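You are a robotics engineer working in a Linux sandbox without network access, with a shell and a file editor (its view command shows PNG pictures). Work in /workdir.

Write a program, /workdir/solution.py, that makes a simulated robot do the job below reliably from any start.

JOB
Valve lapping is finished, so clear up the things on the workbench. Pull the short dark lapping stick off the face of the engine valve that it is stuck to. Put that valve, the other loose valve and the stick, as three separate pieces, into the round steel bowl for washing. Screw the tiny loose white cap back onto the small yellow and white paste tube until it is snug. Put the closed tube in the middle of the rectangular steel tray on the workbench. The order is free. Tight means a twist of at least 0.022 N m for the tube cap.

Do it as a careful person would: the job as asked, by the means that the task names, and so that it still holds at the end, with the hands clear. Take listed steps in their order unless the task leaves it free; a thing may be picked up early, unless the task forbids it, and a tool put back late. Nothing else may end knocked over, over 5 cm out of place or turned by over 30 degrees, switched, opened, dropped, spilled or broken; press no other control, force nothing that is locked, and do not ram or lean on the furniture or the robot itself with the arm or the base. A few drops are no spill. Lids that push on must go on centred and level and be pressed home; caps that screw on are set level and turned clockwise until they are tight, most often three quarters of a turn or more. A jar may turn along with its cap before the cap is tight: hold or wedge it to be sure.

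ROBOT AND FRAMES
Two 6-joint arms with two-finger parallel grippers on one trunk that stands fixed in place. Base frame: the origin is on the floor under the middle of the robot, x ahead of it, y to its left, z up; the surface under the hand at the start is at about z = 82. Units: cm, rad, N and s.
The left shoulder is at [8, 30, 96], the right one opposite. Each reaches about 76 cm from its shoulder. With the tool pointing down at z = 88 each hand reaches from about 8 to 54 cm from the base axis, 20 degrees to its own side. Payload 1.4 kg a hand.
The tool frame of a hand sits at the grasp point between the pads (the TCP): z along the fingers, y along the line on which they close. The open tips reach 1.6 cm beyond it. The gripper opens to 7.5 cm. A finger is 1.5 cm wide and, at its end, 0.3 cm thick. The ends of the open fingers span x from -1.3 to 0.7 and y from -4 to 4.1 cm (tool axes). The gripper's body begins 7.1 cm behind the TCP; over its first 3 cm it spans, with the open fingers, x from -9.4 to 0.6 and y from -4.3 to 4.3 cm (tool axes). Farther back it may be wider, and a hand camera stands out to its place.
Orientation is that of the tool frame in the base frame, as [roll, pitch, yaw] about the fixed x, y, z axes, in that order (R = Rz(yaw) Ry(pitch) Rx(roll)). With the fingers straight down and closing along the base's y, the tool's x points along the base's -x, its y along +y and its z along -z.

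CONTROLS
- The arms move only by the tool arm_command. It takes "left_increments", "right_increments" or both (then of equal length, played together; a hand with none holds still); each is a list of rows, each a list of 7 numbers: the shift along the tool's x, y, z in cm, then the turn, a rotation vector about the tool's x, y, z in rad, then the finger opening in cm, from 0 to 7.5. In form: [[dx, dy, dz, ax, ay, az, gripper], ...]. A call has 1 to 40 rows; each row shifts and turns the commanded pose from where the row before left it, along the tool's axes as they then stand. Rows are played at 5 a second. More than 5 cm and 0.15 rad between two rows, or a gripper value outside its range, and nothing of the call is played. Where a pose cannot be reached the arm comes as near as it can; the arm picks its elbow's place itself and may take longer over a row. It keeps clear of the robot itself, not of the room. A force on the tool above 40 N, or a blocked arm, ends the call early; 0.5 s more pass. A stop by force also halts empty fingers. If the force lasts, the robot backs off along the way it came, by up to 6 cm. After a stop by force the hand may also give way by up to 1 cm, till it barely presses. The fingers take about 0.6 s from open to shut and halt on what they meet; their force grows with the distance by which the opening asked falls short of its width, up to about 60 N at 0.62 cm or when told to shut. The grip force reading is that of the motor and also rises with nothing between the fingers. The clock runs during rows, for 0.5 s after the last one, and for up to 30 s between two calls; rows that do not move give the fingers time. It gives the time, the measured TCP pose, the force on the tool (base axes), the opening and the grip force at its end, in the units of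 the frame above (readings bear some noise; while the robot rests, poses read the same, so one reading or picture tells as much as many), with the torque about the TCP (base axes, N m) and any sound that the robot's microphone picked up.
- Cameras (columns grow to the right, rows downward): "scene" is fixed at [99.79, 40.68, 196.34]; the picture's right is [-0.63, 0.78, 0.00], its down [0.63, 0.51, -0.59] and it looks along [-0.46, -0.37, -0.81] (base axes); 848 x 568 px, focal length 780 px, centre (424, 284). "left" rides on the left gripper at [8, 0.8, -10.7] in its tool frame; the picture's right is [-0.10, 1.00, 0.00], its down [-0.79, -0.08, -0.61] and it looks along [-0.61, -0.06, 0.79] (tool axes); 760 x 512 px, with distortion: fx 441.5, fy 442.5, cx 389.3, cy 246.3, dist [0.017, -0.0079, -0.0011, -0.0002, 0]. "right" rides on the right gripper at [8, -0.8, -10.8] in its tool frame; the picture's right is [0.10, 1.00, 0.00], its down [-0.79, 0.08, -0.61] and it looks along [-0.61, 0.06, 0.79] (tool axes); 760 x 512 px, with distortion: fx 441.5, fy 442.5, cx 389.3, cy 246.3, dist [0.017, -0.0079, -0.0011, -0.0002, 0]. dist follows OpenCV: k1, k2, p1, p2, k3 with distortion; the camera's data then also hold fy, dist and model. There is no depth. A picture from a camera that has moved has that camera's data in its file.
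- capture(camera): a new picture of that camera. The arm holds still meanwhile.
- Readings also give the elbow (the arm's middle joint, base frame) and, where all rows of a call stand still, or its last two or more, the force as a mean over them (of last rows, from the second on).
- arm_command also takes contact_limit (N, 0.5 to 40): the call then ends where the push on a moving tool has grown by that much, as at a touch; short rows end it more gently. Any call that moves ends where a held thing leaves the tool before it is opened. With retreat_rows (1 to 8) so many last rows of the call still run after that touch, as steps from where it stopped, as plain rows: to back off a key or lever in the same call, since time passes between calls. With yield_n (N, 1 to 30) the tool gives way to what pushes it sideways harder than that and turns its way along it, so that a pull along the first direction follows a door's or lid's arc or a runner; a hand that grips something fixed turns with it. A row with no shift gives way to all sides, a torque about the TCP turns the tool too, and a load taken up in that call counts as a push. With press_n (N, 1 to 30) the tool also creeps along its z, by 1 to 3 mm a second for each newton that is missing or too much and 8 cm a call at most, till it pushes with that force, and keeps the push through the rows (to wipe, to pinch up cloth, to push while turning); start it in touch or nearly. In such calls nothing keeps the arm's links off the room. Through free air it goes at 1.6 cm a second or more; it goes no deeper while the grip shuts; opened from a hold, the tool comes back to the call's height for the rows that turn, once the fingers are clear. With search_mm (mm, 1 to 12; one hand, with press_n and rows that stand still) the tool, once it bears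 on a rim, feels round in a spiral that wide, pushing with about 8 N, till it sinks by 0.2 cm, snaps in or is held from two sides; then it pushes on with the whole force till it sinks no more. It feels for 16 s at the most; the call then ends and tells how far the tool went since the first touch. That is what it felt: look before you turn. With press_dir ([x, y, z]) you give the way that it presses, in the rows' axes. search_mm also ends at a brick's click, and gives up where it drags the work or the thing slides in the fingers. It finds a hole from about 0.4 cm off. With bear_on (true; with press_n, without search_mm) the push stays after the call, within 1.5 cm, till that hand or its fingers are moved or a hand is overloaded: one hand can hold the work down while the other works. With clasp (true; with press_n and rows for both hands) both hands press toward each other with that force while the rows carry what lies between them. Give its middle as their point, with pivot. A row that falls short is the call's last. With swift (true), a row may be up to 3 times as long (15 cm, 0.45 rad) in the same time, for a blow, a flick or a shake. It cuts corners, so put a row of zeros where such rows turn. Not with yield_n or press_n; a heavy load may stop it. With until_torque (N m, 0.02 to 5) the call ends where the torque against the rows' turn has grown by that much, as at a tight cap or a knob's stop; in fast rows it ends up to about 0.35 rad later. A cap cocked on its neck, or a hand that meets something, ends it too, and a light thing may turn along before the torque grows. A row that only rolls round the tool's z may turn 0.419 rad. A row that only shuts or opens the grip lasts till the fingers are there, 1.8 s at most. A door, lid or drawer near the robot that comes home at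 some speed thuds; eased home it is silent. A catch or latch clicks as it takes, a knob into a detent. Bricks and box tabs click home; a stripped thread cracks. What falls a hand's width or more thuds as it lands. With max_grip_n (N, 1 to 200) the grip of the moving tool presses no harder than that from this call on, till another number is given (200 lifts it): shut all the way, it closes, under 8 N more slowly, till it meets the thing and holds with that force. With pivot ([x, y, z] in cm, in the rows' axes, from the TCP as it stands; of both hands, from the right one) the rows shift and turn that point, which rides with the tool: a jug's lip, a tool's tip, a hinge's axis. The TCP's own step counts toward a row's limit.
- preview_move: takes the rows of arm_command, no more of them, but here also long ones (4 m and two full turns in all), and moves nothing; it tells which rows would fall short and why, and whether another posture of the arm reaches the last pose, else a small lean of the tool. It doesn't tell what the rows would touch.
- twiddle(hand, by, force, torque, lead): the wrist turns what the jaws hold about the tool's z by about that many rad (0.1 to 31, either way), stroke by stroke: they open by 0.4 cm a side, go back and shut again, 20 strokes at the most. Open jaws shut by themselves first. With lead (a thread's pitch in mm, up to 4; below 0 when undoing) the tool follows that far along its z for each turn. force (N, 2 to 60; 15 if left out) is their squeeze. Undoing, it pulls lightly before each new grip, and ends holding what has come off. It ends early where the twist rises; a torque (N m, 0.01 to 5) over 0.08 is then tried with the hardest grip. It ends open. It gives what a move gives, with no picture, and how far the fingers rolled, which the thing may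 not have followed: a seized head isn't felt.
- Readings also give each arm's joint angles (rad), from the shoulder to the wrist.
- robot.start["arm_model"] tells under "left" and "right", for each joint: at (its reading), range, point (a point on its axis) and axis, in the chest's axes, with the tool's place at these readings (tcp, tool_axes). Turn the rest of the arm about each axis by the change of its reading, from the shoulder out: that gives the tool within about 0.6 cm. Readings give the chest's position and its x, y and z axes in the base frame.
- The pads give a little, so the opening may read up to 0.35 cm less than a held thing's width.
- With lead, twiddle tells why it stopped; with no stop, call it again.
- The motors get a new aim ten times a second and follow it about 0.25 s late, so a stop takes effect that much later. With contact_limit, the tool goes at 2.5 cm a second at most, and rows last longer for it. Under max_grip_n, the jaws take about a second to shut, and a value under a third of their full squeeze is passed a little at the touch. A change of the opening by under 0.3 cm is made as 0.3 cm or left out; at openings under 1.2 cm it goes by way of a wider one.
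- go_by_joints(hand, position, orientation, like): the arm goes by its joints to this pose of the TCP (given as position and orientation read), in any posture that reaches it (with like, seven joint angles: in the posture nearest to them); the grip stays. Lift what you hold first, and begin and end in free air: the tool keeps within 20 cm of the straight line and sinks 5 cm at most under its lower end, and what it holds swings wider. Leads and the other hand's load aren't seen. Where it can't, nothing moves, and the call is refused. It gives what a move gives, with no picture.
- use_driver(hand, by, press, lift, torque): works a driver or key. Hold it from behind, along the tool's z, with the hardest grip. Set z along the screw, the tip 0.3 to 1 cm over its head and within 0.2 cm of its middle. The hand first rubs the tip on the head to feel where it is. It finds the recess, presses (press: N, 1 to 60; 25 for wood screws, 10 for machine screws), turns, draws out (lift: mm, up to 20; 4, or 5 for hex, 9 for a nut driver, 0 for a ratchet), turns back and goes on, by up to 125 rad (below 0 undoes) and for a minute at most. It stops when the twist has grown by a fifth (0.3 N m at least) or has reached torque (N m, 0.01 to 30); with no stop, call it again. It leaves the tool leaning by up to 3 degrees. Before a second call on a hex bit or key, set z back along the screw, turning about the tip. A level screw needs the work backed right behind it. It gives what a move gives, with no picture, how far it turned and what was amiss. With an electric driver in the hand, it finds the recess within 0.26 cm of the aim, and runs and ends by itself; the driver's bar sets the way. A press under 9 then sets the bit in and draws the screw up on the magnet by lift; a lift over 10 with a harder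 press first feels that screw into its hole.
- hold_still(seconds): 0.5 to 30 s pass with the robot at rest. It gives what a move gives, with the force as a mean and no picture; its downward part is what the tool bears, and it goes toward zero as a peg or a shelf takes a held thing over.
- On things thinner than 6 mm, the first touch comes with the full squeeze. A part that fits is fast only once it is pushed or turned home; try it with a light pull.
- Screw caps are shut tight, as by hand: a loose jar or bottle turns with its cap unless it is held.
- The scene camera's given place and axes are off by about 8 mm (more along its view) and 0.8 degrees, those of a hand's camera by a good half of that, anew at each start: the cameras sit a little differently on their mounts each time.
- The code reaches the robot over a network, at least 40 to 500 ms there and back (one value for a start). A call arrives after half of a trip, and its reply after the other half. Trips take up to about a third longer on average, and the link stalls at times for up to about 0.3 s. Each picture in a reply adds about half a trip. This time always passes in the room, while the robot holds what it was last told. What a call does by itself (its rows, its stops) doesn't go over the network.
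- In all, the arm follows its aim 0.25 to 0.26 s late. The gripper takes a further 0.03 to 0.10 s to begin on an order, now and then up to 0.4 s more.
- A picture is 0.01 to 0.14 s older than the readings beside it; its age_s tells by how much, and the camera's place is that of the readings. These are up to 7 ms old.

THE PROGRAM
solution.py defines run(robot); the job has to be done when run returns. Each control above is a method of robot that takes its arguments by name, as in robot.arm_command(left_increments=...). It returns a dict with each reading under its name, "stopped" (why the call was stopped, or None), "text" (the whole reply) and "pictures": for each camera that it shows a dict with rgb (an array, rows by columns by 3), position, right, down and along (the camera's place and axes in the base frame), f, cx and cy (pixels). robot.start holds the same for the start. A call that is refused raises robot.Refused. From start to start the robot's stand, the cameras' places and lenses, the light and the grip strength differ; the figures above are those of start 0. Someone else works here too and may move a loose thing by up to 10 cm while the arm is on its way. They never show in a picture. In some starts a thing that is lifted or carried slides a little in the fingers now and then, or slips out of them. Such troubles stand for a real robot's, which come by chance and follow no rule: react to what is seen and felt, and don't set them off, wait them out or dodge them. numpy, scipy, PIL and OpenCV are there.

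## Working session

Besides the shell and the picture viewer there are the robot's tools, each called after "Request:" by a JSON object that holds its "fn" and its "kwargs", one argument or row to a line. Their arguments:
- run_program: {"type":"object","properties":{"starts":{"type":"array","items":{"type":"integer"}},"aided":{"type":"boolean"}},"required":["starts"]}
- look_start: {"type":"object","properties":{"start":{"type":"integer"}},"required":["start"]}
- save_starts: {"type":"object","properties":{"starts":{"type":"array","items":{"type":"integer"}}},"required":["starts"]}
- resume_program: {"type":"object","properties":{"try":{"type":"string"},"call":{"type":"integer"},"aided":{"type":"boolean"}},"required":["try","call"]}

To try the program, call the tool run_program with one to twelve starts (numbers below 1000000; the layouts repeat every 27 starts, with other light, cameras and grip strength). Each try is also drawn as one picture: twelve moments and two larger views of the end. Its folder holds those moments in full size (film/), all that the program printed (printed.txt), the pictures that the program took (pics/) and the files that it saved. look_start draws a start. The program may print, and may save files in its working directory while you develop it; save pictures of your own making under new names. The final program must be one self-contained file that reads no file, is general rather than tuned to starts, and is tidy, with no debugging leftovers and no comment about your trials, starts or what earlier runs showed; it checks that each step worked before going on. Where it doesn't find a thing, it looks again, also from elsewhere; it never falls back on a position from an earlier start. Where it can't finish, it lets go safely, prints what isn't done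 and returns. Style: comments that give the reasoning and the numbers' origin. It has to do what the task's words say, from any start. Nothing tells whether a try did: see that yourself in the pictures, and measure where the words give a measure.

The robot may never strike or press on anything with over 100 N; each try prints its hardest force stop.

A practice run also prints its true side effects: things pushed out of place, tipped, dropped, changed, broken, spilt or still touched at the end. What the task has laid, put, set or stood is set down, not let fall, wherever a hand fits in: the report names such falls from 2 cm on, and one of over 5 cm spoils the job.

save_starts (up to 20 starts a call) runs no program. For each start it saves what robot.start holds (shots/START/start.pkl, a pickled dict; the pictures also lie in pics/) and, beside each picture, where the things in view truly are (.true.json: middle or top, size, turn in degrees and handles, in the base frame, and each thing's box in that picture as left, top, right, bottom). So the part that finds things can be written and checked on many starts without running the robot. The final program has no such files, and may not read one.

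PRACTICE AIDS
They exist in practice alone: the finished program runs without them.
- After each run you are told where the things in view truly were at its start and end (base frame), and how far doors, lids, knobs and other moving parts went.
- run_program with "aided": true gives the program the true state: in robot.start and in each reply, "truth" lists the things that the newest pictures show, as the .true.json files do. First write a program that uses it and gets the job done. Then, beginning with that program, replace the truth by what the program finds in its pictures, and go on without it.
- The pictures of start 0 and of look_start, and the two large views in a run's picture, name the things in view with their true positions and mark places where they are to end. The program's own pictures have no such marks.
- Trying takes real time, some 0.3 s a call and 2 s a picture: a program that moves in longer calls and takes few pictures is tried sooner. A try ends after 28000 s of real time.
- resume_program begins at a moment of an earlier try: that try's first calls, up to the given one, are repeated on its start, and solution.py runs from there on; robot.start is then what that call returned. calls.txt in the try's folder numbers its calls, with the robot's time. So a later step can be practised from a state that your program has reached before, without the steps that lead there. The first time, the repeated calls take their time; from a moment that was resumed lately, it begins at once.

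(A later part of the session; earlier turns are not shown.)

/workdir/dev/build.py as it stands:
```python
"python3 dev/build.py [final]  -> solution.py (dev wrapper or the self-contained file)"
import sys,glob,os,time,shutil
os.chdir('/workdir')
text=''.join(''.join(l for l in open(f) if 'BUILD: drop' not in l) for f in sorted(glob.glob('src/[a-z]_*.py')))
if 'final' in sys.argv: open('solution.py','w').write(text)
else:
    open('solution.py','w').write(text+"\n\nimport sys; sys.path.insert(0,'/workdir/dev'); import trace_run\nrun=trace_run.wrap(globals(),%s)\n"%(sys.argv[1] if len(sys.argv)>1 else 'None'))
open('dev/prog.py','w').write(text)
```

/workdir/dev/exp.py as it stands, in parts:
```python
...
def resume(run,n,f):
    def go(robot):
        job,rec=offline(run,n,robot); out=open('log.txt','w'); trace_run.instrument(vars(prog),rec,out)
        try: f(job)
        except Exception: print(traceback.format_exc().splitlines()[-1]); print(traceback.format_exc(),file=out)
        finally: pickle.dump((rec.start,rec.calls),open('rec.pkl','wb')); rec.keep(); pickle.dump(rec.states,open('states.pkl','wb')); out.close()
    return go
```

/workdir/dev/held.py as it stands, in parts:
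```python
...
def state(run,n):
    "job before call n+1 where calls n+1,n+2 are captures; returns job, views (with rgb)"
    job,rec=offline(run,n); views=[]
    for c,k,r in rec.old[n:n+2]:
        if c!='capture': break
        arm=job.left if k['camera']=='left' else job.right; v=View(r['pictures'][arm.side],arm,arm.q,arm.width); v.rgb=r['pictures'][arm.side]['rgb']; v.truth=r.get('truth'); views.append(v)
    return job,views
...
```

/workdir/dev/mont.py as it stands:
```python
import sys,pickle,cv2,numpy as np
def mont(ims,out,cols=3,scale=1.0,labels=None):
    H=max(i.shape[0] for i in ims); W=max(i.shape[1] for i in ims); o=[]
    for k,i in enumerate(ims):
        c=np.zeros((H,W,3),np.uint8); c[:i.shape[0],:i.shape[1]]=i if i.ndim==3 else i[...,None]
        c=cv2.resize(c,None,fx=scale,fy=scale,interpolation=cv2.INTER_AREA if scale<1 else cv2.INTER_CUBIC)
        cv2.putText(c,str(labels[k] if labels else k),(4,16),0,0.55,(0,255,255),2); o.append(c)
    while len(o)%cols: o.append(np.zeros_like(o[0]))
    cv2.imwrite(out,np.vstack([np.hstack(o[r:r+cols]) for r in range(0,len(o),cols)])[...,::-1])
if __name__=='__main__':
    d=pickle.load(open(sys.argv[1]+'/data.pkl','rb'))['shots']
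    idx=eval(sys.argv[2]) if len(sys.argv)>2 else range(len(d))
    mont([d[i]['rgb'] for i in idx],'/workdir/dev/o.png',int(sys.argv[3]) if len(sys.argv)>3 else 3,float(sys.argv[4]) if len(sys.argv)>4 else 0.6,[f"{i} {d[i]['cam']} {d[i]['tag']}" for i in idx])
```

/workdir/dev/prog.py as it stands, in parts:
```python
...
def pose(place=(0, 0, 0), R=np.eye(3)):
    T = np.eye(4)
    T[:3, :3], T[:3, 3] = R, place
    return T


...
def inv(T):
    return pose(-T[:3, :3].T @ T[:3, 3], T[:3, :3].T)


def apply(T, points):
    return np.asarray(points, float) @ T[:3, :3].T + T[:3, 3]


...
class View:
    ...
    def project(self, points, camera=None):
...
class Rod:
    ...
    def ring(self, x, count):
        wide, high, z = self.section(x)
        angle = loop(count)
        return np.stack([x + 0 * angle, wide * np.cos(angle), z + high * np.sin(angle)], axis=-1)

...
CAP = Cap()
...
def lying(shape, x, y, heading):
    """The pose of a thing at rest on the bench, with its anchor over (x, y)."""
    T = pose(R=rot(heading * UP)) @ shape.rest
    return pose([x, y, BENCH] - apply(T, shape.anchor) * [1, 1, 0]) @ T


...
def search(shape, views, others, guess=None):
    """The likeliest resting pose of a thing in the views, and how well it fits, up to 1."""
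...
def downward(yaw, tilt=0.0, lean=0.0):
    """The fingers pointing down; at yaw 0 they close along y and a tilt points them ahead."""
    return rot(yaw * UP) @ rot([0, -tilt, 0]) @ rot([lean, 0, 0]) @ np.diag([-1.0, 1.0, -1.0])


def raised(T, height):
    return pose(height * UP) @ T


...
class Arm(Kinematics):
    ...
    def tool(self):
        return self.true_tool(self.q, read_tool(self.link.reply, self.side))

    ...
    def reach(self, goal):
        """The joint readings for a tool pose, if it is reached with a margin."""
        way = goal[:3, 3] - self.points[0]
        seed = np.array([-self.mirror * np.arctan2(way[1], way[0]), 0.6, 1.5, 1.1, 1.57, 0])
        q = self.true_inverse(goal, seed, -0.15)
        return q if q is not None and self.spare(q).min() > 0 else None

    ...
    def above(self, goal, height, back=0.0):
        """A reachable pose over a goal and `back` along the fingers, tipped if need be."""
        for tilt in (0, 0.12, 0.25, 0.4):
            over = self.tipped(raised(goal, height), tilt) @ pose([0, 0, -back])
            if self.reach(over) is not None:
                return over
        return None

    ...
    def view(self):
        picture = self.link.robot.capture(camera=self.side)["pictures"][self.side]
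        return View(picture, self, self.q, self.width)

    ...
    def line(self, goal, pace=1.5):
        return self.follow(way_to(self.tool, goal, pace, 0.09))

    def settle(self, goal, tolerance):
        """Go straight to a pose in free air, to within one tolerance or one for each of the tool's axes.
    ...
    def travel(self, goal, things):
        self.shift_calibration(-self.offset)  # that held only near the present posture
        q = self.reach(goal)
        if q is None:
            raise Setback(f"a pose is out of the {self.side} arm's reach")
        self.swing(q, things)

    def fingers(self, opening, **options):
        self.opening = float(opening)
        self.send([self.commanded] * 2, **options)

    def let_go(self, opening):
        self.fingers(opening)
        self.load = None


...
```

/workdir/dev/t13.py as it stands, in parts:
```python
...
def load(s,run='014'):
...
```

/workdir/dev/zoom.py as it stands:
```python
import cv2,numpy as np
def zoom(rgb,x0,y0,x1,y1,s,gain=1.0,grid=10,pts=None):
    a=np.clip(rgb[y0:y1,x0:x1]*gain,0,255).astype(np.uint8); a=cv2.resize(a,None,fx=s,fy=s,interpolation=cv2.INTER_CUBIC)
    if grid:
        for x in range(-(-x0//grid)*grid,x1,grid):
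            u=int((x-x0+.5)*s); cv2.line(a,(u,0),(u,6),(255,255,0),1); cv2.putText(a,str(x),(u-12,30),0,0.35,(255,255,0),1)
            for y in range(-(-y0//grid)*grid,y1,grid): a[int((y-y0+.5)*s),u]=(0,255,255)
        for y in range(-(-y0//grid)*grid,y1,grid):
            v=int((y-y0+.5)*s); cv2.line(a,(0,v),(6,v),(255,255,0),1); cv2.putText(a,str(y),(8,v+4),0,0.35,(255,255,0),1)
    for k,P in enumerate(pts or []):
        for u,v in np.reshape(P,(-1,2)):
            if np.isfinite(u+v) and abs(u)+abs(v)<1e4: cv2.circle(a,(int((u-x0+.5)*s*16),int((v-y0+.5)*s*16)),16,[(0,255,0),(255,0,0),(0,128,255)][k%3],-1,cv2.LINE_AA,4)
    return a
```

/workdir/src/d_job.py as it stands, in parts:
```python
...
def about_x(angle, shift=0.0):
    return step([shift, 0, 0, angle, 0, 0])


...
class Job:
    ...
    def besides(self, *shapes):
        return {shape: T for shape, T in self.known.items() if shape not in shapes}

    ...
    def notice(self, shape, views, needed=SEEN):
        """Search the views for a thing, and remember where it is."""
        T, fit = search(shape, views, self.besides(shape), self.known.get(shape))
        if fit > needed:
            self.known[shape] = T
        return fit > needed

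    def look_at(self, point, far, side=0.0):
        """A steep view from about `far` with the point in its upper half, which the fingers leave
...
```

```bash
cd /workdir; cat > solution.py <<'E'
import sys; sys.path.insert(0,'/workdir/dev')
from exp import *
def truth(job):
    r=job.link.robot.capture(camera='scene'); t=[t for t in r['truth'] if t['name']=='tube cap']; print(len(job.link.robot.calls),t and (t[0]['centre'],t[0]['yaw'],t[0]['tilt'])); return t[0]
def f(job):
    L=job.left; gauge=job.left.tool[:3,3]*[1,1,0]-np.array([40,0,0])+(job.left.tool[:3,:3]@L.grip[:3,3])*[1,1,0]
    rng=np.random.default_rng(1)
    for k in range(8):
        high=job.TUBE_HOLD@about_x(job.LOOK,4)@inv(job.CAP_GRIP); high[0,3]+=5; high[2,3]-=[0,6,10,3,12,8,5,0][k]
        L.travel(L.above(high,0),job.known); print('height',L.tool[2,3]-1.5-82,L.width); L.let_go(3); job.link.robot.hold_still(seconds=2); L.fingers(3)
        t=truth(job); L.fingers(3); t=truth(job); c=np.array(t['centre'])+gauge
        if c[2]<81: return
        for far,side in((23,0),(20,1.3)):
            v=job.look_at(c,far,side)
        job.known[CAP]=lying(CAP,c[0],c[1],0); print('fit',search(CAP,v,job.besides(CAP),job.known[CAP])[1]); job.notice(CAP,v,0.1)
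        p=job.known.pop(CAP)[:3,3]
        for yaw in np.radians(t['yaw'])+np.array([0,np.pi]) if 20<t['tilt']<160 else [0]:
            g=pose([p[0],p[1],83.8],downward(yaw+np.pi/2*(20<t['tilt']<160)))
            if L.reach(g) is not None: break
        L.opening=3.6; job.go(L,L.above(g,0,6)); L.view(); L.settle(raised(g,2.4),.2); L.line(g,.5); L.view(); L.fingers(0,max_grip_n=10); L.line(raised(g,3))
run=resume('024_start15',108,f)
E
```

```text
(no output)
```

Request:
{"fn": "resume_program", "kwargs": {
  "try": "024_start15",
  "call": 108,
  "aided": true
}}

```text
start 15: the program ran to its end; ended at 528 s after 145 calls; force stops 0; side effects: crate paste tube/cap tipped; crate paste tube/cap was dropped, not set down; picture: runs/027_start15/film.png
truly, at the start (base frame, cm): intake valve middle [46.9, 5.4, 83.5], turned -90.0 degrees; steel wash bowl middle [58.0, 18.0, 85.0], turned -90.0 degrees; exhaust valve middle [42.9, 15.2, 82.6], turned 148.0 degrees; lapping stick middle [40.9, 8.2, 82.9], turned -90.0 degrees; valve paste tube middle [40.0, -16.1, 82.9], turned 90.0 degrees; small steel tray middle [56.0, -22.0, 84.0], turned -90.0 degrees; wire brush middle [37.4, -48.6, 82.8], turned -90.0 degrees; paint brush middle [60.0, -48.0, 82.7], turned -70.0 degrees; tube cap middle [40.0, 0.0, 82.4], turned -90.0 degrees; cotton rag middle [62.8, 57.6, 82.1], its own corners [[52.0, 68.3, 82.2], [52.1, 46.7, 82.2], [73.9, 46.8, 82.1], [73.5, 68.8, 82.2]], 98% lying open
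truly, at the end (base frame, cm): intake valve middle [57.6, 15.9, 83.1], turned -101.0 degrees; steel wash bowl middle [58.0, 18.0, 85.0], turned -90.0 degrees; exhaust valve middle [58.5, 20.1, 83.1], turned -138.0 degrees; lapping stick middle [57.9, 17.7, 83.2], turned -77.0 degrees; valve paste tube middle [40.0, -16.1, 82.9], turned 90.0 degrees; small steel tray middle [56.0, -22.0, 84.0], turned -90.0 degrees; tube cap middle [45.6, -35.1, 82.7], turned -95.0 degrees; wire brush middle [37.4, -48.6, 82.8], turned -90.0 degrees; paint brush middle [60.0, -48.0, 82.7], turned -70.0 degrees
truly, parts that move: right workbench drawer slides from 0 (shut) to 320 (open) mm: 0 at the start, 0 to 0 on the way, 0 at the end; left workbench drawer slides from 0 (shut) to 320 (open) mm: 0 at the start, 0 to 0 on the way, 0 at the end
height 17.554298877586987 1.41
113 ([46.8, -10.1, 82.4], -102.0, 0)
115 ([46.8, -10.1, 82.4], -102.0, 0)
fit 0.896744454376047
height 11.54899135295588 1.42
134 ([39.2, 3.7, 82.4], -157.0, 0)
136 ([39.2, 3.7, 82.4], -157.0, 0)
fit 0.9306774955671826
height 7.504506514998269 1.41
152 ([39.4, 3.3, 82.4], -91.0, 180)
154 ([39.4, 3.3, 82.4], -91.0, 180)
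fit 0.8789995633474751
height 14.341977476489319 1.41
170 ([35.4, 10.0, 82.4], -153.0, 0)
172 ([35.4, 10.0, 82.4], -153.0, 0)
fit 0.9019607906004186
height 5.651800503052584 1.41
188 ([40.6, 1.7, 82.4], 152.0, 0)
190 ([40.6, 1.7, 82.4], 152.0, 0)
fit 0.8826371928043111
height 9.486678201792543 1.41
206 ([44.4, -4.7, 82.7], 153.0, 90)
208 ([44.4, -4.7, 82.7], 153.0, 90)
fit 0.7326857997773566
height 12.505461917309688 1.42
227 ([39.0, 4.1, 82.4], 119.0, 0)
229 ([39.0, 4.1, 82.4], 119.0, 0)
fit 0.9386506250924249
height 17.638300991650254 1.41
245 ([45.6, -35.1, 82.7], -95.0, 90)
247 ([45.6, -35.1, 82.7], -95.0, 90)
fit 0.6653572788242814
TypeError: 'NoneType' object is not subscriptable
```

```bash
cd /workdir; cat > dev/t48.py <<'E'
import sys; sys.path.insert(0,'/workdir/dev')
from held import *
run=sys.argv[1]; s,calls=pickle.load(open(f'runs/{run}/rec.pkl','rb')); ims=[];lab=[]
for n,(c,k,r) in enumerate(calls,1):
    if c=='capture' and k['camera']!='scene' and any(a<=n<=b for a,b in eval(sys.argv[2])):
        t=[t for t in r['truth'] if t['name']=='tube cap']
        if not t: continue
        job,V=state(run,n-1); v=V[0]; T,f=search(CAP,[v],job.besides(CAP),job.known.get(CAP))
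        x,y=v.project(apply(T,CAP.middle)).astype(int); x0,y0=np.clip(x-40,0,680),np.clip(y-40,0,432)
        ims.append(zoom(v.rgb,x0,y0,x0+80,y0+80,3,1.0,0,[])); lab.append('%d t%d %.2f'%(n,t[0]['tilt'],f))
mont(ims,'dev/o.png',8,1,lab)
E
python3 dev/t48.py 027_start15 "[(135,166),(207,222),(246,260)]"
```

```text
(no output)
```

View /workdir/dev/o.png

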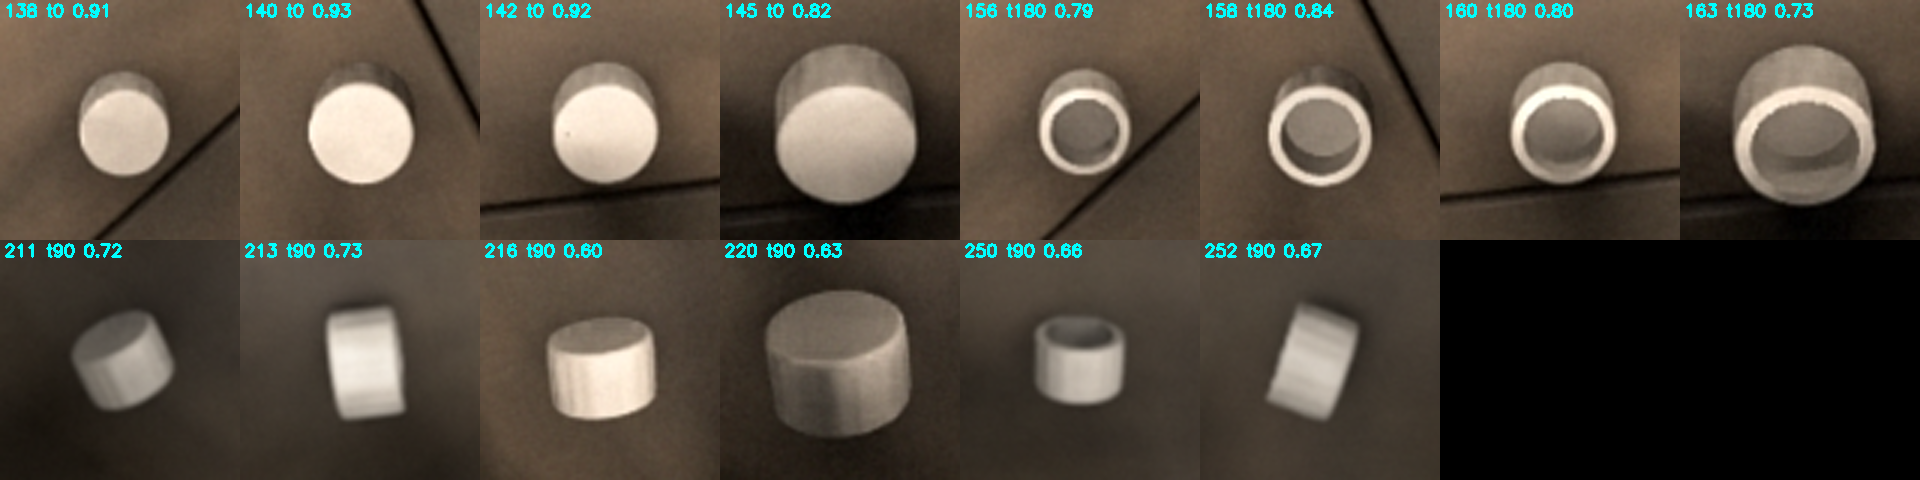

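```bash
cd /workdir
python3 dev/build.py
```

```text
(no output)
```

Request:
{"fn": "run_program", "kwargs": {
  "starts": [17,18,19,20,21,22,23,24,25,26,27,28],
  "aided": true
}}

```text
start 17: the program ran to its end; ended at 544 s after 200 calls; force stops 0; side effects: none; picture: runs/028_start17/film.png
truly, at the start (base frame, cm): intake valve middle [51.9, 15.4, 83.5], turned -90.0 degrees; steel wash bowl middle [63.0, 28.0, 85.0], turned -90.0 degrees; exhaust valve middle [47.9, 25.2, 82.6], turned 148.0 degrees; lapping stick middle [45.9, 18.2, 82.9], turned -90.0 degrees; valve paste tube middle [45.0, -6.1, 82.9], turned 90.0 degrees; small steel tray middle [61.0, -12.0, 84.0], turned -90.0 degrees; wire brush middle [42.4, -38.6, 82.8], turned -90.0 degrees; tube cap middle [45.0, 10.0, 82.4], turned -90.0 degrees; paint brush middle [65.0, -38.0, 82.7], turned -70.0 degrees
truly, at the end (base frame, cm): intake valve middle [63.1, 25.9, 83.2], turned -84.0 degrees; steel wash bowl middle [63.0, 28.0, 85.0], turned -90.0 degrees; exhaust valve middle [63.6, 30.4, 83.1], turned 66.0 degrees; lapping stick middle [63.2, 28.0, 83.2], turned -81.0 degrees; valve paste tube middle [60.9, -11.3, 83.1], turned 131.0 degrees; small steel tray middle [61.0, -12.0, 84.0], turned -90.0 degrees; wire brush middle [42.4, -38.6, 82.8], turned -90.0 degrees; right workbench drawer middle [49.7, -21.8, 67.0], slid to 0.0 (shut 0.0, open 32.0); tube cap middle [62.4, -13.9, 83.2], turned -146.0 degrees; paint brush middle [65.0, -38.0, 82.7], turned -70.0 degrees
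truly, parts that move: left workbench drawer slides from 0 (shut) to 320 (open) mm: 0 at the start, 0 to 0 on the way, 0 at the end; right workbench drawer slides from 0 (shut) to 320 (open) mm: 0 at the start, 0 to 0 on the way, 0 at the end
Setback: a pose is out of the right arm's reach.
The job is done.

start 18: the program did not end by itself; ended at 58 s after 26 calls; force stops 0; side effects: none; picture: runs/028_start18/film.png
truly, at the start (base frame, cm): intake valve middle [46.9, 10.4, 83.5], turned -90.0 degrees; steel wash bowl middle [58.0, 23.0, 85.0], turned -90.0 degrees; exhaust valve middle [42.9, 20.2, 82.6], turned 148.0 degrees; lapping stick middle [40.9, 13.2, 82.9], turned -90.0 degrees; valve paste tube middle [40.0, -11.1, 82.9], turned 90.0 degrees; small steel tray middle [56.0, -17.0, 84.0], turned -90.0 degrees; wire brush middle [37.4, -43.6, 82.8], turned -90.0 degrees; left workbench drawer middle [44.7, 31.7, 67.0], slid to 0.0 (shut 0.0, open 32.0); right workbench drawer middle [44.7, -26.8, 67.0], slid to 0.0 (shut 0.0, open 32.0); paint brush middle [60.0, -43.0, 82.7], turned -70.0 degrees; tube cap middle [40.0, 5.0, 82.4], turned -90.0 degrees; cotton rag middle [62.8, 62.6, 82.1], its own corners [[52.0, 73.3, 82.2], [52.1, 51.7, 82.2], [73.9, 51.8, 82.1], [73.5, 73.8, 82.2]], 98% lying open
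truly, at the end (base frame, cm): intake valve middle [46.9, 10.4, 83.5], turned -90.0 degrees; steel wash bowl middle [58.0, 23.0, 85.0], turned -90.0 degrees; exhaust valve middle [42.9, 20.2, 82.6], turned 148.0 degrees; lapping stick middle [40.9, 13.2, 82.9], turned -90.0 degrees; valve paste tube middle [40.0, -11.1, 82.9], turned 90.0 degrees; small steel tray middle [56.0, -17.0, 84.0], turned -90.0 degrees; wire brush middle [37.4, -43.6, 82.8], turned -90.0 degrees; tube cap middle [40.0, 5.0, 82.4], turned -90.0 degrees; left workbench drawer middle [44.7, 31.7, 67.0], slid to 0.0 (shut 0.0, open 32.0); right workbench drawer middle [44.7, -26.8, 67.0], slid to 0.0 (shut 0.0, open 32.0); paint brush middle [60.0, -43.0, 82.7], turned -70.0 degrees
truly, parts that move: left workbench drawer slides from 0 (shut) to 320 (open) mm: 0 at the start, 0 to 0 on the way, 0 at the end; right workbench drawer slides from 0 (shut) to 320 (open) mm: 0 at the start, 0 to 0 on the way, 0 at the end

start 19: the program ran to its end; ended at 528 s after 204 calls; force stops 0; side effects: none; picture: runs/028_start19/film.png
truly, at the start (base frame, cm): intake valve middle [51.9, 10.4, 83.5], turned -90.0 degrees; steel wash bowl middle [63.0, 23.0, 85.0], turned -90.0 degrees; exhaust valve middle [47.9, 20.2, 82.6], turned 148.0 degrees; lapping stick middle [45.9, 13.2, 82.9], turned -90.0 degrees; valve paste tube middle [45.0, -11.1, 82.9], turned 90.0 degrees; small steel tray middle [61.0, -17.0, 84.0], turned -90.0 degrees; wire brush middle [42.4, -43.6, 82.8], turned -90.0 degrees; tube cap middle [45.0, 5.0, 82.4], turned -90.0 degrees; paint brush middle [65.0, -43.0, 82.7], turned -70.0 degrees; cotton rag middle [67.8, 62.6, 82.1], its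 own corners [[57.0, 73.3, 82.2], [57.1, 51.7, 82.2], [78.9, 51.8, 82.1], [78.5, 73.8, 82.2]], 98% lying open
truly, at the end (base frame, cm): intake valve middle [62.9, 21.0, 83.1], turned -99.0 degrees; steel wash bowl middle [63.0, 23.0, 85.0], turned -90.0 degrees; exhaust valve middle [63.6, 25.1, 83.1], turned 43.0 degrees; lapping stick middle [64.0, 22.8, 83.2], turned -90.0 degrees; valve paste tube middle [62.0, -17.8, 83.1], turned -82.0 degrees; small steel tray middle [61.0, -17.0, 84.0], turned -90.0 degrees; wire brush middle [42.4, -43.6, 82.8], turned -90.0 degrees; right workbench drawer middle [49.7, -26.8, 67.0], slid to 0.0 (shut 0.0, open 32.0); left workbench drawer middle [49.7, 31.7, 67.0], slid to 0.0 (shut 0.0, open 32.0); tube cap middle [62.2, -14.9, 83.2], turned 66.0 degrees; paint brush middle [65.0, -43.0, 82.7], turned -70.0 degrees
truly, parts that move: left workbench drawer slides from 0 (shut) to 320 (open) mm: 0 at the start, 0 to 0 on the way, 0 at the end; right workbench drawer slides from 0 (shut) to 320 (open) mm: 0 at the start, 0 to 0 on the way, 0 at the end
The job is done.

start 20: the program ran to its end; ended at 514 s after 217 calls; force stops 0; side effects: none; picture: runs/028_start20/film.png
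truly, at the start (base frame, cm): intake valve middle [46.9, 5.4, 83.5], turned -90.0 degrees; steel wash bowl middle [58.0, 18.0, 85.0], turned -90.0 degrees; exhaust valve middle [42.9, 15.2, 82.6], turned 148.0 degrees; lapping stick middle [40.9, 8.2, 82.9], turned -90.0 degrees; valve paste tube middle [40.0, -16.1, 82.9], turned 90.0 degrees; small steel tray middle [56.0, -22.0, 84.0], turned -90.0 degrees; wire brush middle [37.4, -48.6, 82.8], turned -90.0 degrees; paint brush middle [60.0, -48.0, 82.7], turned -70.0 degrees; tube cap middle [40.0, 0.0, 82.4], turned -90.0 degrees; cotton rag middle [62.8, 57.6, 82.1], its own corners [[52.0, 68.3, 82.2], [52.1, 46.7, 82.2], [73.9, 46.8, 82.1], [73.5, 68.8, 82.2]], 98% lying open
truly, at the end (base frame, cm): intake valve middle [57.7, 15.9, 83.1], turned -101.0 degrees; steel wash bowl middle [58.0, 18.0, 85.0], turned -90.0 degrees; exhaust valve middle [58.0, 20.0, 83.0], turned -116.0 degrees; lapping stick middle [58.3, 18.1, 83.1], turned -93.0 degrees; valve paste tube middle [56.1, -22.4, 83.1], turned -70.0 degrees; small steel tray middle [56.0, -22.0, 84.0], turned -90.0 degrees; wire brush middle [37.4, -48.6, 82.8], turned -90.0 degrees; tube cap middle [55.6, -19.4, 83.2], turned 13.0 degrees; paint brush middle [60.0, -48.0, 82.7], turned -70.0 degrees
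truly, parts that move: left workbench drawer slides from 0 (shut) to 320 (open) mm: 0 at the start, 0 to 0 on the way, 0 at the end; right workbench drawer slides from 0 (shut) to 320 (open) mm: 0 at the start, 0 to 0 on the way, 0 at the end
The job is done.

start 21: the program ran to its end; ended at 496 s after 204 calls; force stops 0; side effects: none; picture: runs/028_start21/film.png
truly, at the start (base frame, cm): intake valve middle [51.9, 5.4, 83.5], turned -90.0 degrees; steel wash bowl middle [63.0, 18.0, 85.0], turned -90.0 degrees; exhaust valve middle [47.9, 15.2, 82.6], turned 148.0 degrees; lapping stick middle [45.9, 8.2, 82.9], turned -90.0 degrees; valve paste tube middle [45.0, -16.1, 82.9], turned 90.0 degrees; small steel tray middle [61.0, -22.0, 84.0], turned -90.0 degrees; wire brush middle [42.4, -48.6, 82.8], turned -90.0 degrees; tube cap middle [45.0, 0.0, 82.4], turned -90.0 degrees; paint brush middle [65.0, -48.0, 82.7], turned -70.0 degrees; cotton rag middle [67.8, 57.6, 82.1], its own corners [[57.0, 68.3, 82.2], [57.1, 46.7, 82.2], [78.9, 46.8, 82.1], [78.5, 68.8, 82.2]], 98% lying open
truly, at the end (base frame, cm): intake valve middle [63.3, 15.6, 83.1], turned -91.0 degrees; steel wash bowl middle [63.0, 17.9, 85.0], turned -90.0 degrees; exhaust valve middle [63.7, 20.1, 83.1], turned -74.0 degrees; lapping stick middle [63.4, 17.7, 83.2], turned -88.0 degrees; valve paste tube middle [61.1, -22.1, 83.1], turned -86.0 degrees; small steel tray middle [60.9, -22.0, 84.0], turned -90.0 degrees; wire brush middle [42.4, -48.6, 82.8], turned -90.0 degrees; tube cap middle [61.4, -19.2, 83.2], turned 173.0 degrees; right workbench drawer middle [49.7, -31.8, 67.0], slid to 0.0 (shut 0.0, open 32.0); left workbench drawer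 middle [49.7, 26.7, 67.0], slid to 0.0 (shut 0.0, open 32.0); paint brush middle [65.0, -48.0, 82.7], turned -70.0 degrees
truly, parts that move: left workbench drawer slides from 0 (shut) to 320 (open) mm: 0 at the start, 0 to 0 on the way, 0 at the end; right workbench drawer slides from 0 (shut) to 320 (open) mm: 0 at the start, 0 to 0 on the way, 0 at the end
The job is done.

start 22: the program did not end by itself; ended at 56 s after 26 calls; force stops 0; side effects: none; picture: runs/028_start22/film.png
truly, at the start (base frame, cm): intake valve middle [51.9, 15.4, 83.5], turned -90.0 degrees; steel wash bowl middle [63.0, 28.0, 85.0], turned -90.0 degrees; exhaust valve middle [47.9, 25.2, 82.6], turned 148.0 degrees; lapping stick middle [45.9, 18.2, 82.9], turned -90.0 degrees; valve paste tube middle [45.0, -6.1, 82.9], turned 90.0 degrees; small steel tray middle [61.0, -12.0, 84.0], turned -90.0 degrees; wire brush middle [42.4, -38.6, 82.8], turned -90.0 degrees; tube cap middle [45.0, 10.0, 82.4], turned -90.0 degrees; paint brush middle [65.0, -38.0, 82.7], turned -70.0 degrees
truly, at the end (base frame, cm): intake valve middle [51.9, 15.4, 83.5], turned -90.0 degrees; steel wash bowl middle [63.0, 28.0, 85.0], turned -90.0 degrees; exhaust valve middle [47.9, 25.2, 82.6], turned 148.0 degrees; lapping stick middle [45.9, 18.2, 82.9], turned -90.0 degrees; valve paste tube middle [45.0, -6.1, 82.9], turned 90.0 degrees; small steel tray middle [61.0, -12.0, 84.0], turned -90.0 degrees; wire brush middle [42.4, -38.6, 82.8], turned -90.0 degrees; tube cap middle [45.0, 10.0, 82.4], turned -90.0 degrees; left workbench drawer middle [49.7, 36.7, 67.0], slid to 0.0 (shut 0.0, open 32.0); right workbench drawer middle [49.7, -21.8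, 67.0], slid to 0.0 (shut 0.0, open 32.0); paint brush middle [65.0, -38.0, 82.7], turned -70.0 degrees
truly, parts that move: left workbench drawer slides from 0 (shut) to 320 (open) mm: 0 at the start, 0 to 0 on the way, 0 at the end; right workbench drawer slides from 0 (shut) to 320 (open) mm: 0 at the start, 0 to 0 on the way, 0 at the end

start 23: the program did not end by itself; ended at 60 s after 26 calls; force stops 0; side effects: none; picture: runs/028_start23/film.png
truly, at the start (base frame, cm): intake valve middle [46.9, 10.4, 83.5], turned -90.0 degrees; steel wash bowl middle [58.0, 23.0, 85.0], turned -90.0 degrees; exhaust valve middle [42.9, 20.2, 82.6], turned 148.0 degrees; lapping stick middle [40.9, 13.2, 82.9], turned -90.0 degrees; valve paste tube middle [40.0, -11.1, 82.9], turned 90.0 degrees; small steel tray middle [56.0, -17.0, 84.0], turned -90.0 degrees; wire brush middle [37.4, -43.6, 82.8], turned -90.0 degrees; paint brush middle [60.0, -43.0, 82.7], turned -70.0 degrees; tube cap middle [40.0, 5.0, 82.4], turned -90.0 degrees; cotton rag middle [62.8, 62.6, 82.1], its own corners [[52.0, 73.3, 82.2], [52.1, 51.7, 82.2], [73.9, 51.8, 82.1], [73.5, 73.8, 82.2]], 98% lying open
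truly, at the end (base frame, cm): intake valve middle [46.9, 10.4, 83.5], turned -90.0 degrees; steel wash bowl middle [58.0, 23.0, 85.0], turned -90.0 degrees; exhaust valve middle [42.9, 20.2, 82.6], turned 148.0 degrees; lapping stick middle [40.9, 13.2, 82.9], turned -90.0 degrees; valve paste tube middle [40.0, -11.1, 82.9], turned 90.0 degrees; small steel tray middle [56.0, -17.0, 84.0], turned -90.0 degrees; wire brush middle [37.4, -43.6, 82.8], turned -90.0 degrees; tube cap middle [40.0, 5.0, 82.4], turned -90.0 degrees; paint brush middle [60.0, -43.0, 82.7], turned -70.0 degrees
truly, parts that move: left workbench drawer slides from 0 (shut) to 320 (open) mm: 0 at the start, 0 to 0 on the way, 0 at the end; right workbench drawer slides from 0 (shut) to 320 (open) mm: 0 at the start, 0 to 0 on the way, 0 at the end

start 24: the program ran to its end; ended at 542 s after 209 calls; force stops 0; side effects: none; picture: runs/028_start24/film.png
truly, at the start (base frame, cm): intake valve middle [51.9, 10.4, 83.5], turned -90.0 degrees; steel wash bowl middle [63.0, 23.0, 85.0], turned -90.0 degrees; exhaust valve middle [47.9, 20.2, 82.6], turned 148.0 degrees; lapping stick middle [45.9, 13.2, 82.9], turned -90.0 degrees; valve paste tube middle [45.0, -11.1, 82.9], turned 90.0 degrees; small steel tray middle [61.0, -17.0, 84.0], turned -90.0 degrees; wire brush middle [42.4, -43.6, 82.8], turned -90.0 degrees; tube cap middle [45.0, 5.0, 82.4], turned -90.0 degrees; paint brush middle [65.0, -43.0, 82.7], turned -70.0 degrees; cotton rag middle [67.8, 62.6, 82.1], its own corners [[57.0, 73.3, 82.2], [57.1, 51.7, 82.2], [78.9, 51.8, 82.1], [78.5, 73.8, 82.2]], 98% lying open
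truly, at the end (base frame, cm): intake valve middle [63.0, 20.7, 83.1], turned -102.0 degrees; steel wash bowl middle [63.0, 23.0, 85.0], turned -90.0 degrees; exhaust valve middle [63.2, 25.1, 83.0], turned 54.0 degrees; lapping stick middle [63.1, 22.9, 83.2], turned -69.0 degrees; valve paste tube middle [60.7, -16.8, 83.1], turned 124.0 degrees; small steel tray middle [61.0, -17.0, 84.0], turned -90.0 degrees; wire brush middle [42.4, -43.6, 82.8], turned -90.0 degrees; tube cap middle [61.9, -19.5, 83.2], turned -59.0 degrees; left workbench drawer middle [49.7, 31.7, 67.0], slid to 0.0 (shut 0.0, open 32.0); right workbench drawer middle [49.7, -26.8, 67.0], slid to 0.0 (shut 0.0, open 32.0); paint brush middle [65.0, -43.0, 82.7], turned -70.0 degrees
truly, parts that move: left workbench drawer slides from 0 (shut) to 320 (open) mm: 0 at the start, 0 to 0 on the way, 0 at the end; right workbench drawer slides from 0 (shut) to 320 (open) mm: 0 at the start, 0 to 0 on the way, 0 at the end
Setback: the right arm stopped (stopped in row 20 (right hand): the held thing left the tool; the commanded pose is now the measured one).
The job is done.

start 25: the program ran to its end; ended at 511 s after 205 calls; force stops 0; side effects: none; picture: runs/028_start25/film.png
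truly, at the start (base frame, cm): intake valve middle [51.9, 5.4, 83.5], turned -90.0 degrees; steel wash bowl middle [63.0, 18.0, 85.0], turned -90.0 degrees; exhaust valve middle [47.9, 15.2, 82.6], turned 148.0 degrees; lapping stick middle [45.9, 8.2, 82.9], turned -90.0 degrees; valve paste tube middle [45.0, -16.1, 82.9], turned 90.0 degrees; small steel tray middle [61.0, -22.0, 84.0], turned -90.0 degrees; wire brush middle [42.4, -48.6, 82.8], turned -90.0 degrees; tube cap middle [45.0, 0.0, 82.4], turned -90.0 degrees; paint brush middle [65.0, -48.0, 82.7], turned -70.0 degrees; cotton rag middle [67.8, 57.6, 82.1], its own corners [[57.0, 68.3, 82.2], [57.1, 46.7, 82.2], [78.9, 46.8, 82.1], [78.5, 68.8, 82.2]], 98% lying open
truly, at the end (base frame, cm): intake valve middle [62.4, 15.8, 83.1], turned -107.0 degrees; steel wash bowl middle [62.9, 18.0, 85.0], turned -90.0 degrees; exhaust valve middle [63.6, 20.4, 83.1], turned 71.0 degrees; lapping stick middle [63.2, 18.0, 83.1], turned -94.0 degrees; valve paste tube middle [60.5, -21.9, 83.1], turned 120.0 degrees; small steel tray middle [60.7, -22.2, 84.0], turned -90.0 degrees; wire brush middle [42.4, -48.6, 82.8], turned -90.0 degrees; tube cap middle [61.5, -24.7, 83.2], turned 18.0 degrees; right workbench drawer middle [49.7, -31.8, 67.0], slid to 0.0 (shut 0.0, open 32.0); left workbench drawer middle [49.7, 26.7, 67.0], slid to 0.0 (shut 0.0, open 32.0); paint brush middle [65.0, -48.0, 82.7], turned -70.0 degrees
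truly, parts that move: left workbench drawer slides from 0 (shut) to 320 (open) mm: 0 at the start, 0 to 0 on the way, 0 at the end; right workbench drawer slides from 0 (shut) to 320 (open) mm: 0 at the start, 0 to 0 on the way, 0 at the end
The job is done.

start 26: the program ran to its end; ended at 516 s after 196 calls; force stops 0; side effects: none; picture: runs/028_start26/film.png
truly, at the start (base frame, cm): intake valve middle [51.9, 15.4, 83.5], turned -90.0 degrees; steel wash bowl middle [63.0, 28.0, 85.0], turned -90.0 degrees; exhaust valve middle [47.9, 25.2, 82.6], turned 148.0 degrees; lapping stick middle [45.9, 18.2, 82.9], turned -90.0 degrees; valve paste tube middle [45.0, -6.1, 82.9], turned 90.0 degrees; small steel tray middle [61.0, -12.0, 84.0], turned -90.0 degrees; wire brush middle [42.4, -38.6, 82.8], turned -90.0 degrees; tube cap middle [45.0, 10.0, 82.4], turned -90.0 degrees; paint brush middle [65.0, -38.0, 82.7], turned -70.0 degrees
truly, at the end (base frame, cm): intake valve middle [63.4, 26.0, 83.1], turned -85.0 degrees; steel wash bowl middle [63.0, 28.0, 85.0], turned -90.0 degrees; exhaust valve middle [63.6, 30.0, 83.0], turned -65.0 degrees; lapping stick middle [63.9, 28.3, 83.2], turned -88.0 degrees; valve paste tube middle [61.5, -12.4, 83.1], turned -58.0 degrees; small steel tray middle [61.0, -12.0, 84.0], turned -90.0 degrees; wire brush middle [42.4, -38.6, 82.8], turned -90.0 degrees; left workbench drawer middle [49.7, 36.7, 67.0], slid to 0.0 (shut 0.0, open 32.0); right workbench drawer middle [49.7, -21.8, 67.0], slid to 0.0 (shut 0.0, open 32.0); paint brush middle [65.0, -38.0, 82.7], turned -70.0 degrees; tube cap middle [60.4, -9.7, 83.2], turned 39.0 degrees
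truly, parts that move: left workbench drawer slides from 0 (shut) to 320 (open) mm: 0 at the start, 0 to 0 on the way, 0 at the end; right workbench drawer slides from 0 (shut) to 320 (open) mm: 0 at the start, 0 to 0 on the way, 0 at the end
The job is done.

start 27: the program ran to its end; ended at 548 s after 222 calls; force stops 0; side effects: none; picture: runs/028_start27/film.png
truly, at the start (base frame, cm): intake valve middle [46.9, 5.4, 83.5], turned -90.0 degrees; steel wash bowl middle [58.0, 18.0, 85.0], turned -90.0 degrees; exhaust valve middle [42.9, 15.2, 82.6], turned 148.0 degrees; lapping stick middle [40.9, 8.2, 82.9], turned -90.0 degrees; valve paste tube middle [40.0, -16.1, 82.9], turned 90.0 degrees; small steel tray middle [56.0, -22.0, 84.0], turned -90.0 degrees; wire brush middle [37.4, -48.6, 82.8], turned -90.0 degrees; paint brush middle [60.0, -48.0, 82.7], turned -70.0 degrees; tube cap middle [40.0, 0.0, 82.4], turned -90.0 degrees; cotton rag middle [62.8, 57.6, 82.1], its own corners [[52.0, 68.3, 82.2], [52.1, 46.7, 82.2], [73.9, 46.8, 82.1], [73.5, 68.8, 82.2]], 98% lying open
truly, at the end (base frame, cm): intake valve middle [57.7, 16.2, 83.1], turned -99.0 degrees; steel wash bowl middle [58.0, 18.0, 85.0], turned -90.0 degrees; exhaust valve middle [57.9, 20.1, 83.0], turned -137.0 degrees; lapping stick middle [58.3, 18.4, 83.1], turned -100.0 degrees; valve paste tube middle [56.5, -21.9, 83.1], turned 16.0 degrees; small steel tray middle [56.0, -22.0, 84.0], turned -90.0 degrees; wire brush middle [37.4, -48.6, 82.8], turned -90.0 degrees; tube cap middle [53.5, -22.2, 83.2], turned -104.0 degrees; right workbench drawer middle [44.7, -31.8, 67.0], slid to 0.0 (shut 0.0, open 32.0); paint brush middle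 [60.0, -48.0, 82.7], turned -70.0 degrees
truly, parts that move: right workbench drawer slides from 0 (shut) to 320 (open) mm: 0 at the start, 0 to 0 on the way, 0 at the end; left workbench drawer slides from 0 (shut) to 320 (open) mm: 0 at the start, 0 to 0 on the way, 0 at the end
Setback: a pose is out of the right arm's reach.
Setback: the right arm cannot follow a path.
Setback: the right arm cannot follow a path.
The job is done.

start 28: the program ran to its end; ended at 633 s after 242 calls; force stops 0; side effects: none; picture: runs/028_start28/film.png
truly, at the start (base frame, cm): intake valve middle [51.9, 5.4, 83.5], turned -90.0 degrees; steel wash bowl middle [63.0, 18.0, 85.0], turned -90.0 degrees; exhaust valve middle [47.9, 15.2, 82.6], turned 148.0 degrees; lapping stick middle [45.9, 8.2, 82.9], turned -90.0 degrees; valve paste tube middle [45.0, -16.1, 82.9], turned 90.0 degrees; small steel tray middle [61.0, -22.0, 84.0], turned -90.0 degrees; wire brush middle [42.4, -48.6, 82.8], turned -90.0 degrees; tube cap middle [45.0, 0.0, 82.4], turned -90.0 degrees; paint brush middle [65.0, -48.0, 82.7], turned -70.0 degrees; cotton rag middle [67.8, 57.6, 82.1], its own corners [[57.0, 68.3, 82.2], [57.1, 46.7, 82.2], [78.9, 46.8, 82.1], [78.5, 68.8, 82.2]], 98% lying open
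truly, at the end (base frame, cm): intake valve middle [62.5, 16.4, 83.1], turned -95.0 degrees; steel wash bowl middle [63.0, 18.0, 85.0], turned -90.0 degrees; exhaust valve middle [63.0, 20.6, 83.2], turned -109.0 degrees; lapping stick middle [63.6, 18.2, 83.2], turned -93.0 degrees; valve paste tube middle [61.3, -21.7, 83.1], turned 124.0 degrees; small steel tray middle [61.0, -22.0, 84.0], turned -90.0 degrees; wire brush middle [42.4, -48.6, 82.8], turned -90.0 degrees; tube cap middle [62.5, -24.5, 83.2], turned -144.0 degrees; left workbench drawer middle [49.7, 26.7, 67.0], slid to 0.0 (shut 0.0, open 32.0); right workbench drawer middle [49.7, -31.8, 67.0], slid to 0.0 (shut 0.0, open 32.0); paint brush middle [65.0, -48.0, 82.7], turned -70.0 degrees
truly, parts that move: left workbench drawer slides from 0 (shut) to 320 (open) mm: 0 at the start, 0 to 0 on the way, 0 at the end; right workbench drawer slides from 0 (shut) to 320 (open) mm: 0 at the start, 0 to 0 on the way, 0 at the end
Setback: the right arm cannot follow a path.
Setback: the right arm cannot follow a path.
The job is done.
```

```bash
cd /workdir; for s in 18 22 23 17; do echo == $s; ls -la --time-style=full-iso runs/028_start$s | awk '{print $5,$7,$9}' | tr '\n' ';'; echo; cat runs/028_start$s/printed.txt | tail -5; head -14 runs/028_start$s/log.txt | cut -c1-150; tail -2 runs/028_start$s/calls.txt; done; free -m; ulimit -a | grep -i "mem\|cpu"
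```

```text
== 18
  ;4096 05:16:59.822479708 .;4096 05:15:30.030475921 ..;511 00:00:00.000000000 calls.txt;4096 05:16:59.514479695 film;1375866 00:00:00.000000000 film.png;73 05:16:12.138477697 log.txt;4096 05:16:45.428657112 pics;0 05:15:27.846475829 printed.txt;79895 05:15:27.346172393 solution.py;
  0     0s survey 
 13    29s    calibrate_mount  -> 0.99 (0 calls 0.4s)
25 54.8 s capture
26 58.4 s arm_command
== 22
  ;4096 05:16:33.110478582 .;4096 05:15:30.030475921 ..;511 00:00:00.000000000 calls.txt;4096 05:16:33.050478579 film;1355895 00:00:00.000000000 film.png;73 05:15:34.742476120 log.txt;4096 05:16:13.184594240 pics;0 05:14:53.770633088 printed.txt;79895 05:14:53.255525910 solution.py;
  0     0s survey 
 13    28s    calibrate_mount  -> 0.99 (0 calls 0.4s)
25 52.6 s capture
26 56.0 s arm_command
== 23
  ;4096 05:17:01.118479763 .;4096 05:15:30.030475921 ..;511 00:00:00.000000000 calls.txt;4096 05:17:01.050479760 film;1439428 00:00:00.000000000 film.png;73 05:16:11.478477669 log.txt;4096 05:16:47.345343573 pics;0 05:15:29.120340362 printed.txt;79895 05:15:28.594023596 solution.py;
  0     0s survey 
 13    30s    calibrate_mount  -> 0.99 (0 calls 0.4s)
25 56.5 s capture
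26 60.1 s arm_command
== 17
  ;4096 05:34:46.502524699 .;4096 05:15:30.030475921 ..;4452 00:00:00.000000000 calls.txt;4096 05:34:46.438524697 film;1502309 00:00:00.000000000 film.png;13560 05:33:58.678522682 log.txt;4096 05:33:39.924428496 pics;66 05:34:16.823663958 printed.txt;65192963 05:34:16.866523449 rec.pkl;79895 05:14:23.032938083 solution.py;710989 05:34:16.886523450 states.pkl;
Setback: a pose is out of the right arm's reach.
The job is done.
  0     0s survey 
 13    31s    calibrate_mount  -> 0.98 (0 calls 0.5s)
 26    62s    calibrate_mount  -> 0.99 (0 calls 0.4s)
 26    62s    calibrate_arms  -> 2279 (0 calls 7.4s)
 26    62s    search bowl [63.95 27.95  0.  ] 0.90 [0]
 26    62s    search tray [ 61.78 -12.3    1.57] 0.90 [0]
 26    62s    search tube [45.89 -5.05 -1.75] 0.86 [0]
 26    62s    search stick with its valve [53.58 14.96 -0.44] 0.74 [0]
 26    62s    search loose valve [48.79 26.08  1.54] 0.81 [0]
 26    62s    search cap [45.8   9.97  0.  ] 0.94 [0]
 26    62s stow left loose valve bowl 2.20
 26    62s take left loose valve
 28    98s    search loose valve [48.61 26.03  1.54] 0.87 [0]
 29   102s    settle left [48.55 23.72 86.31] miss [ 0.13 -0.19  0.1 ] [-0.1 -0.3 -0.2] q [0.17 0.7  1.34 1.18 1.9  1.78] [1]
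199 520.2 s capture
200 544.2 s arm_command
               total        used        free      shared  buff/cache   available
Mem:            3984         354        3316          13         540        3630
Swap:              0           0           0
max locked memory           (kbytes, -l) 8192
max memory size             (kbytes, -m) unlimited
cpu time                   (seconds, -t) unlimited
virtual memory              (kbytes, -v) unlimited
```

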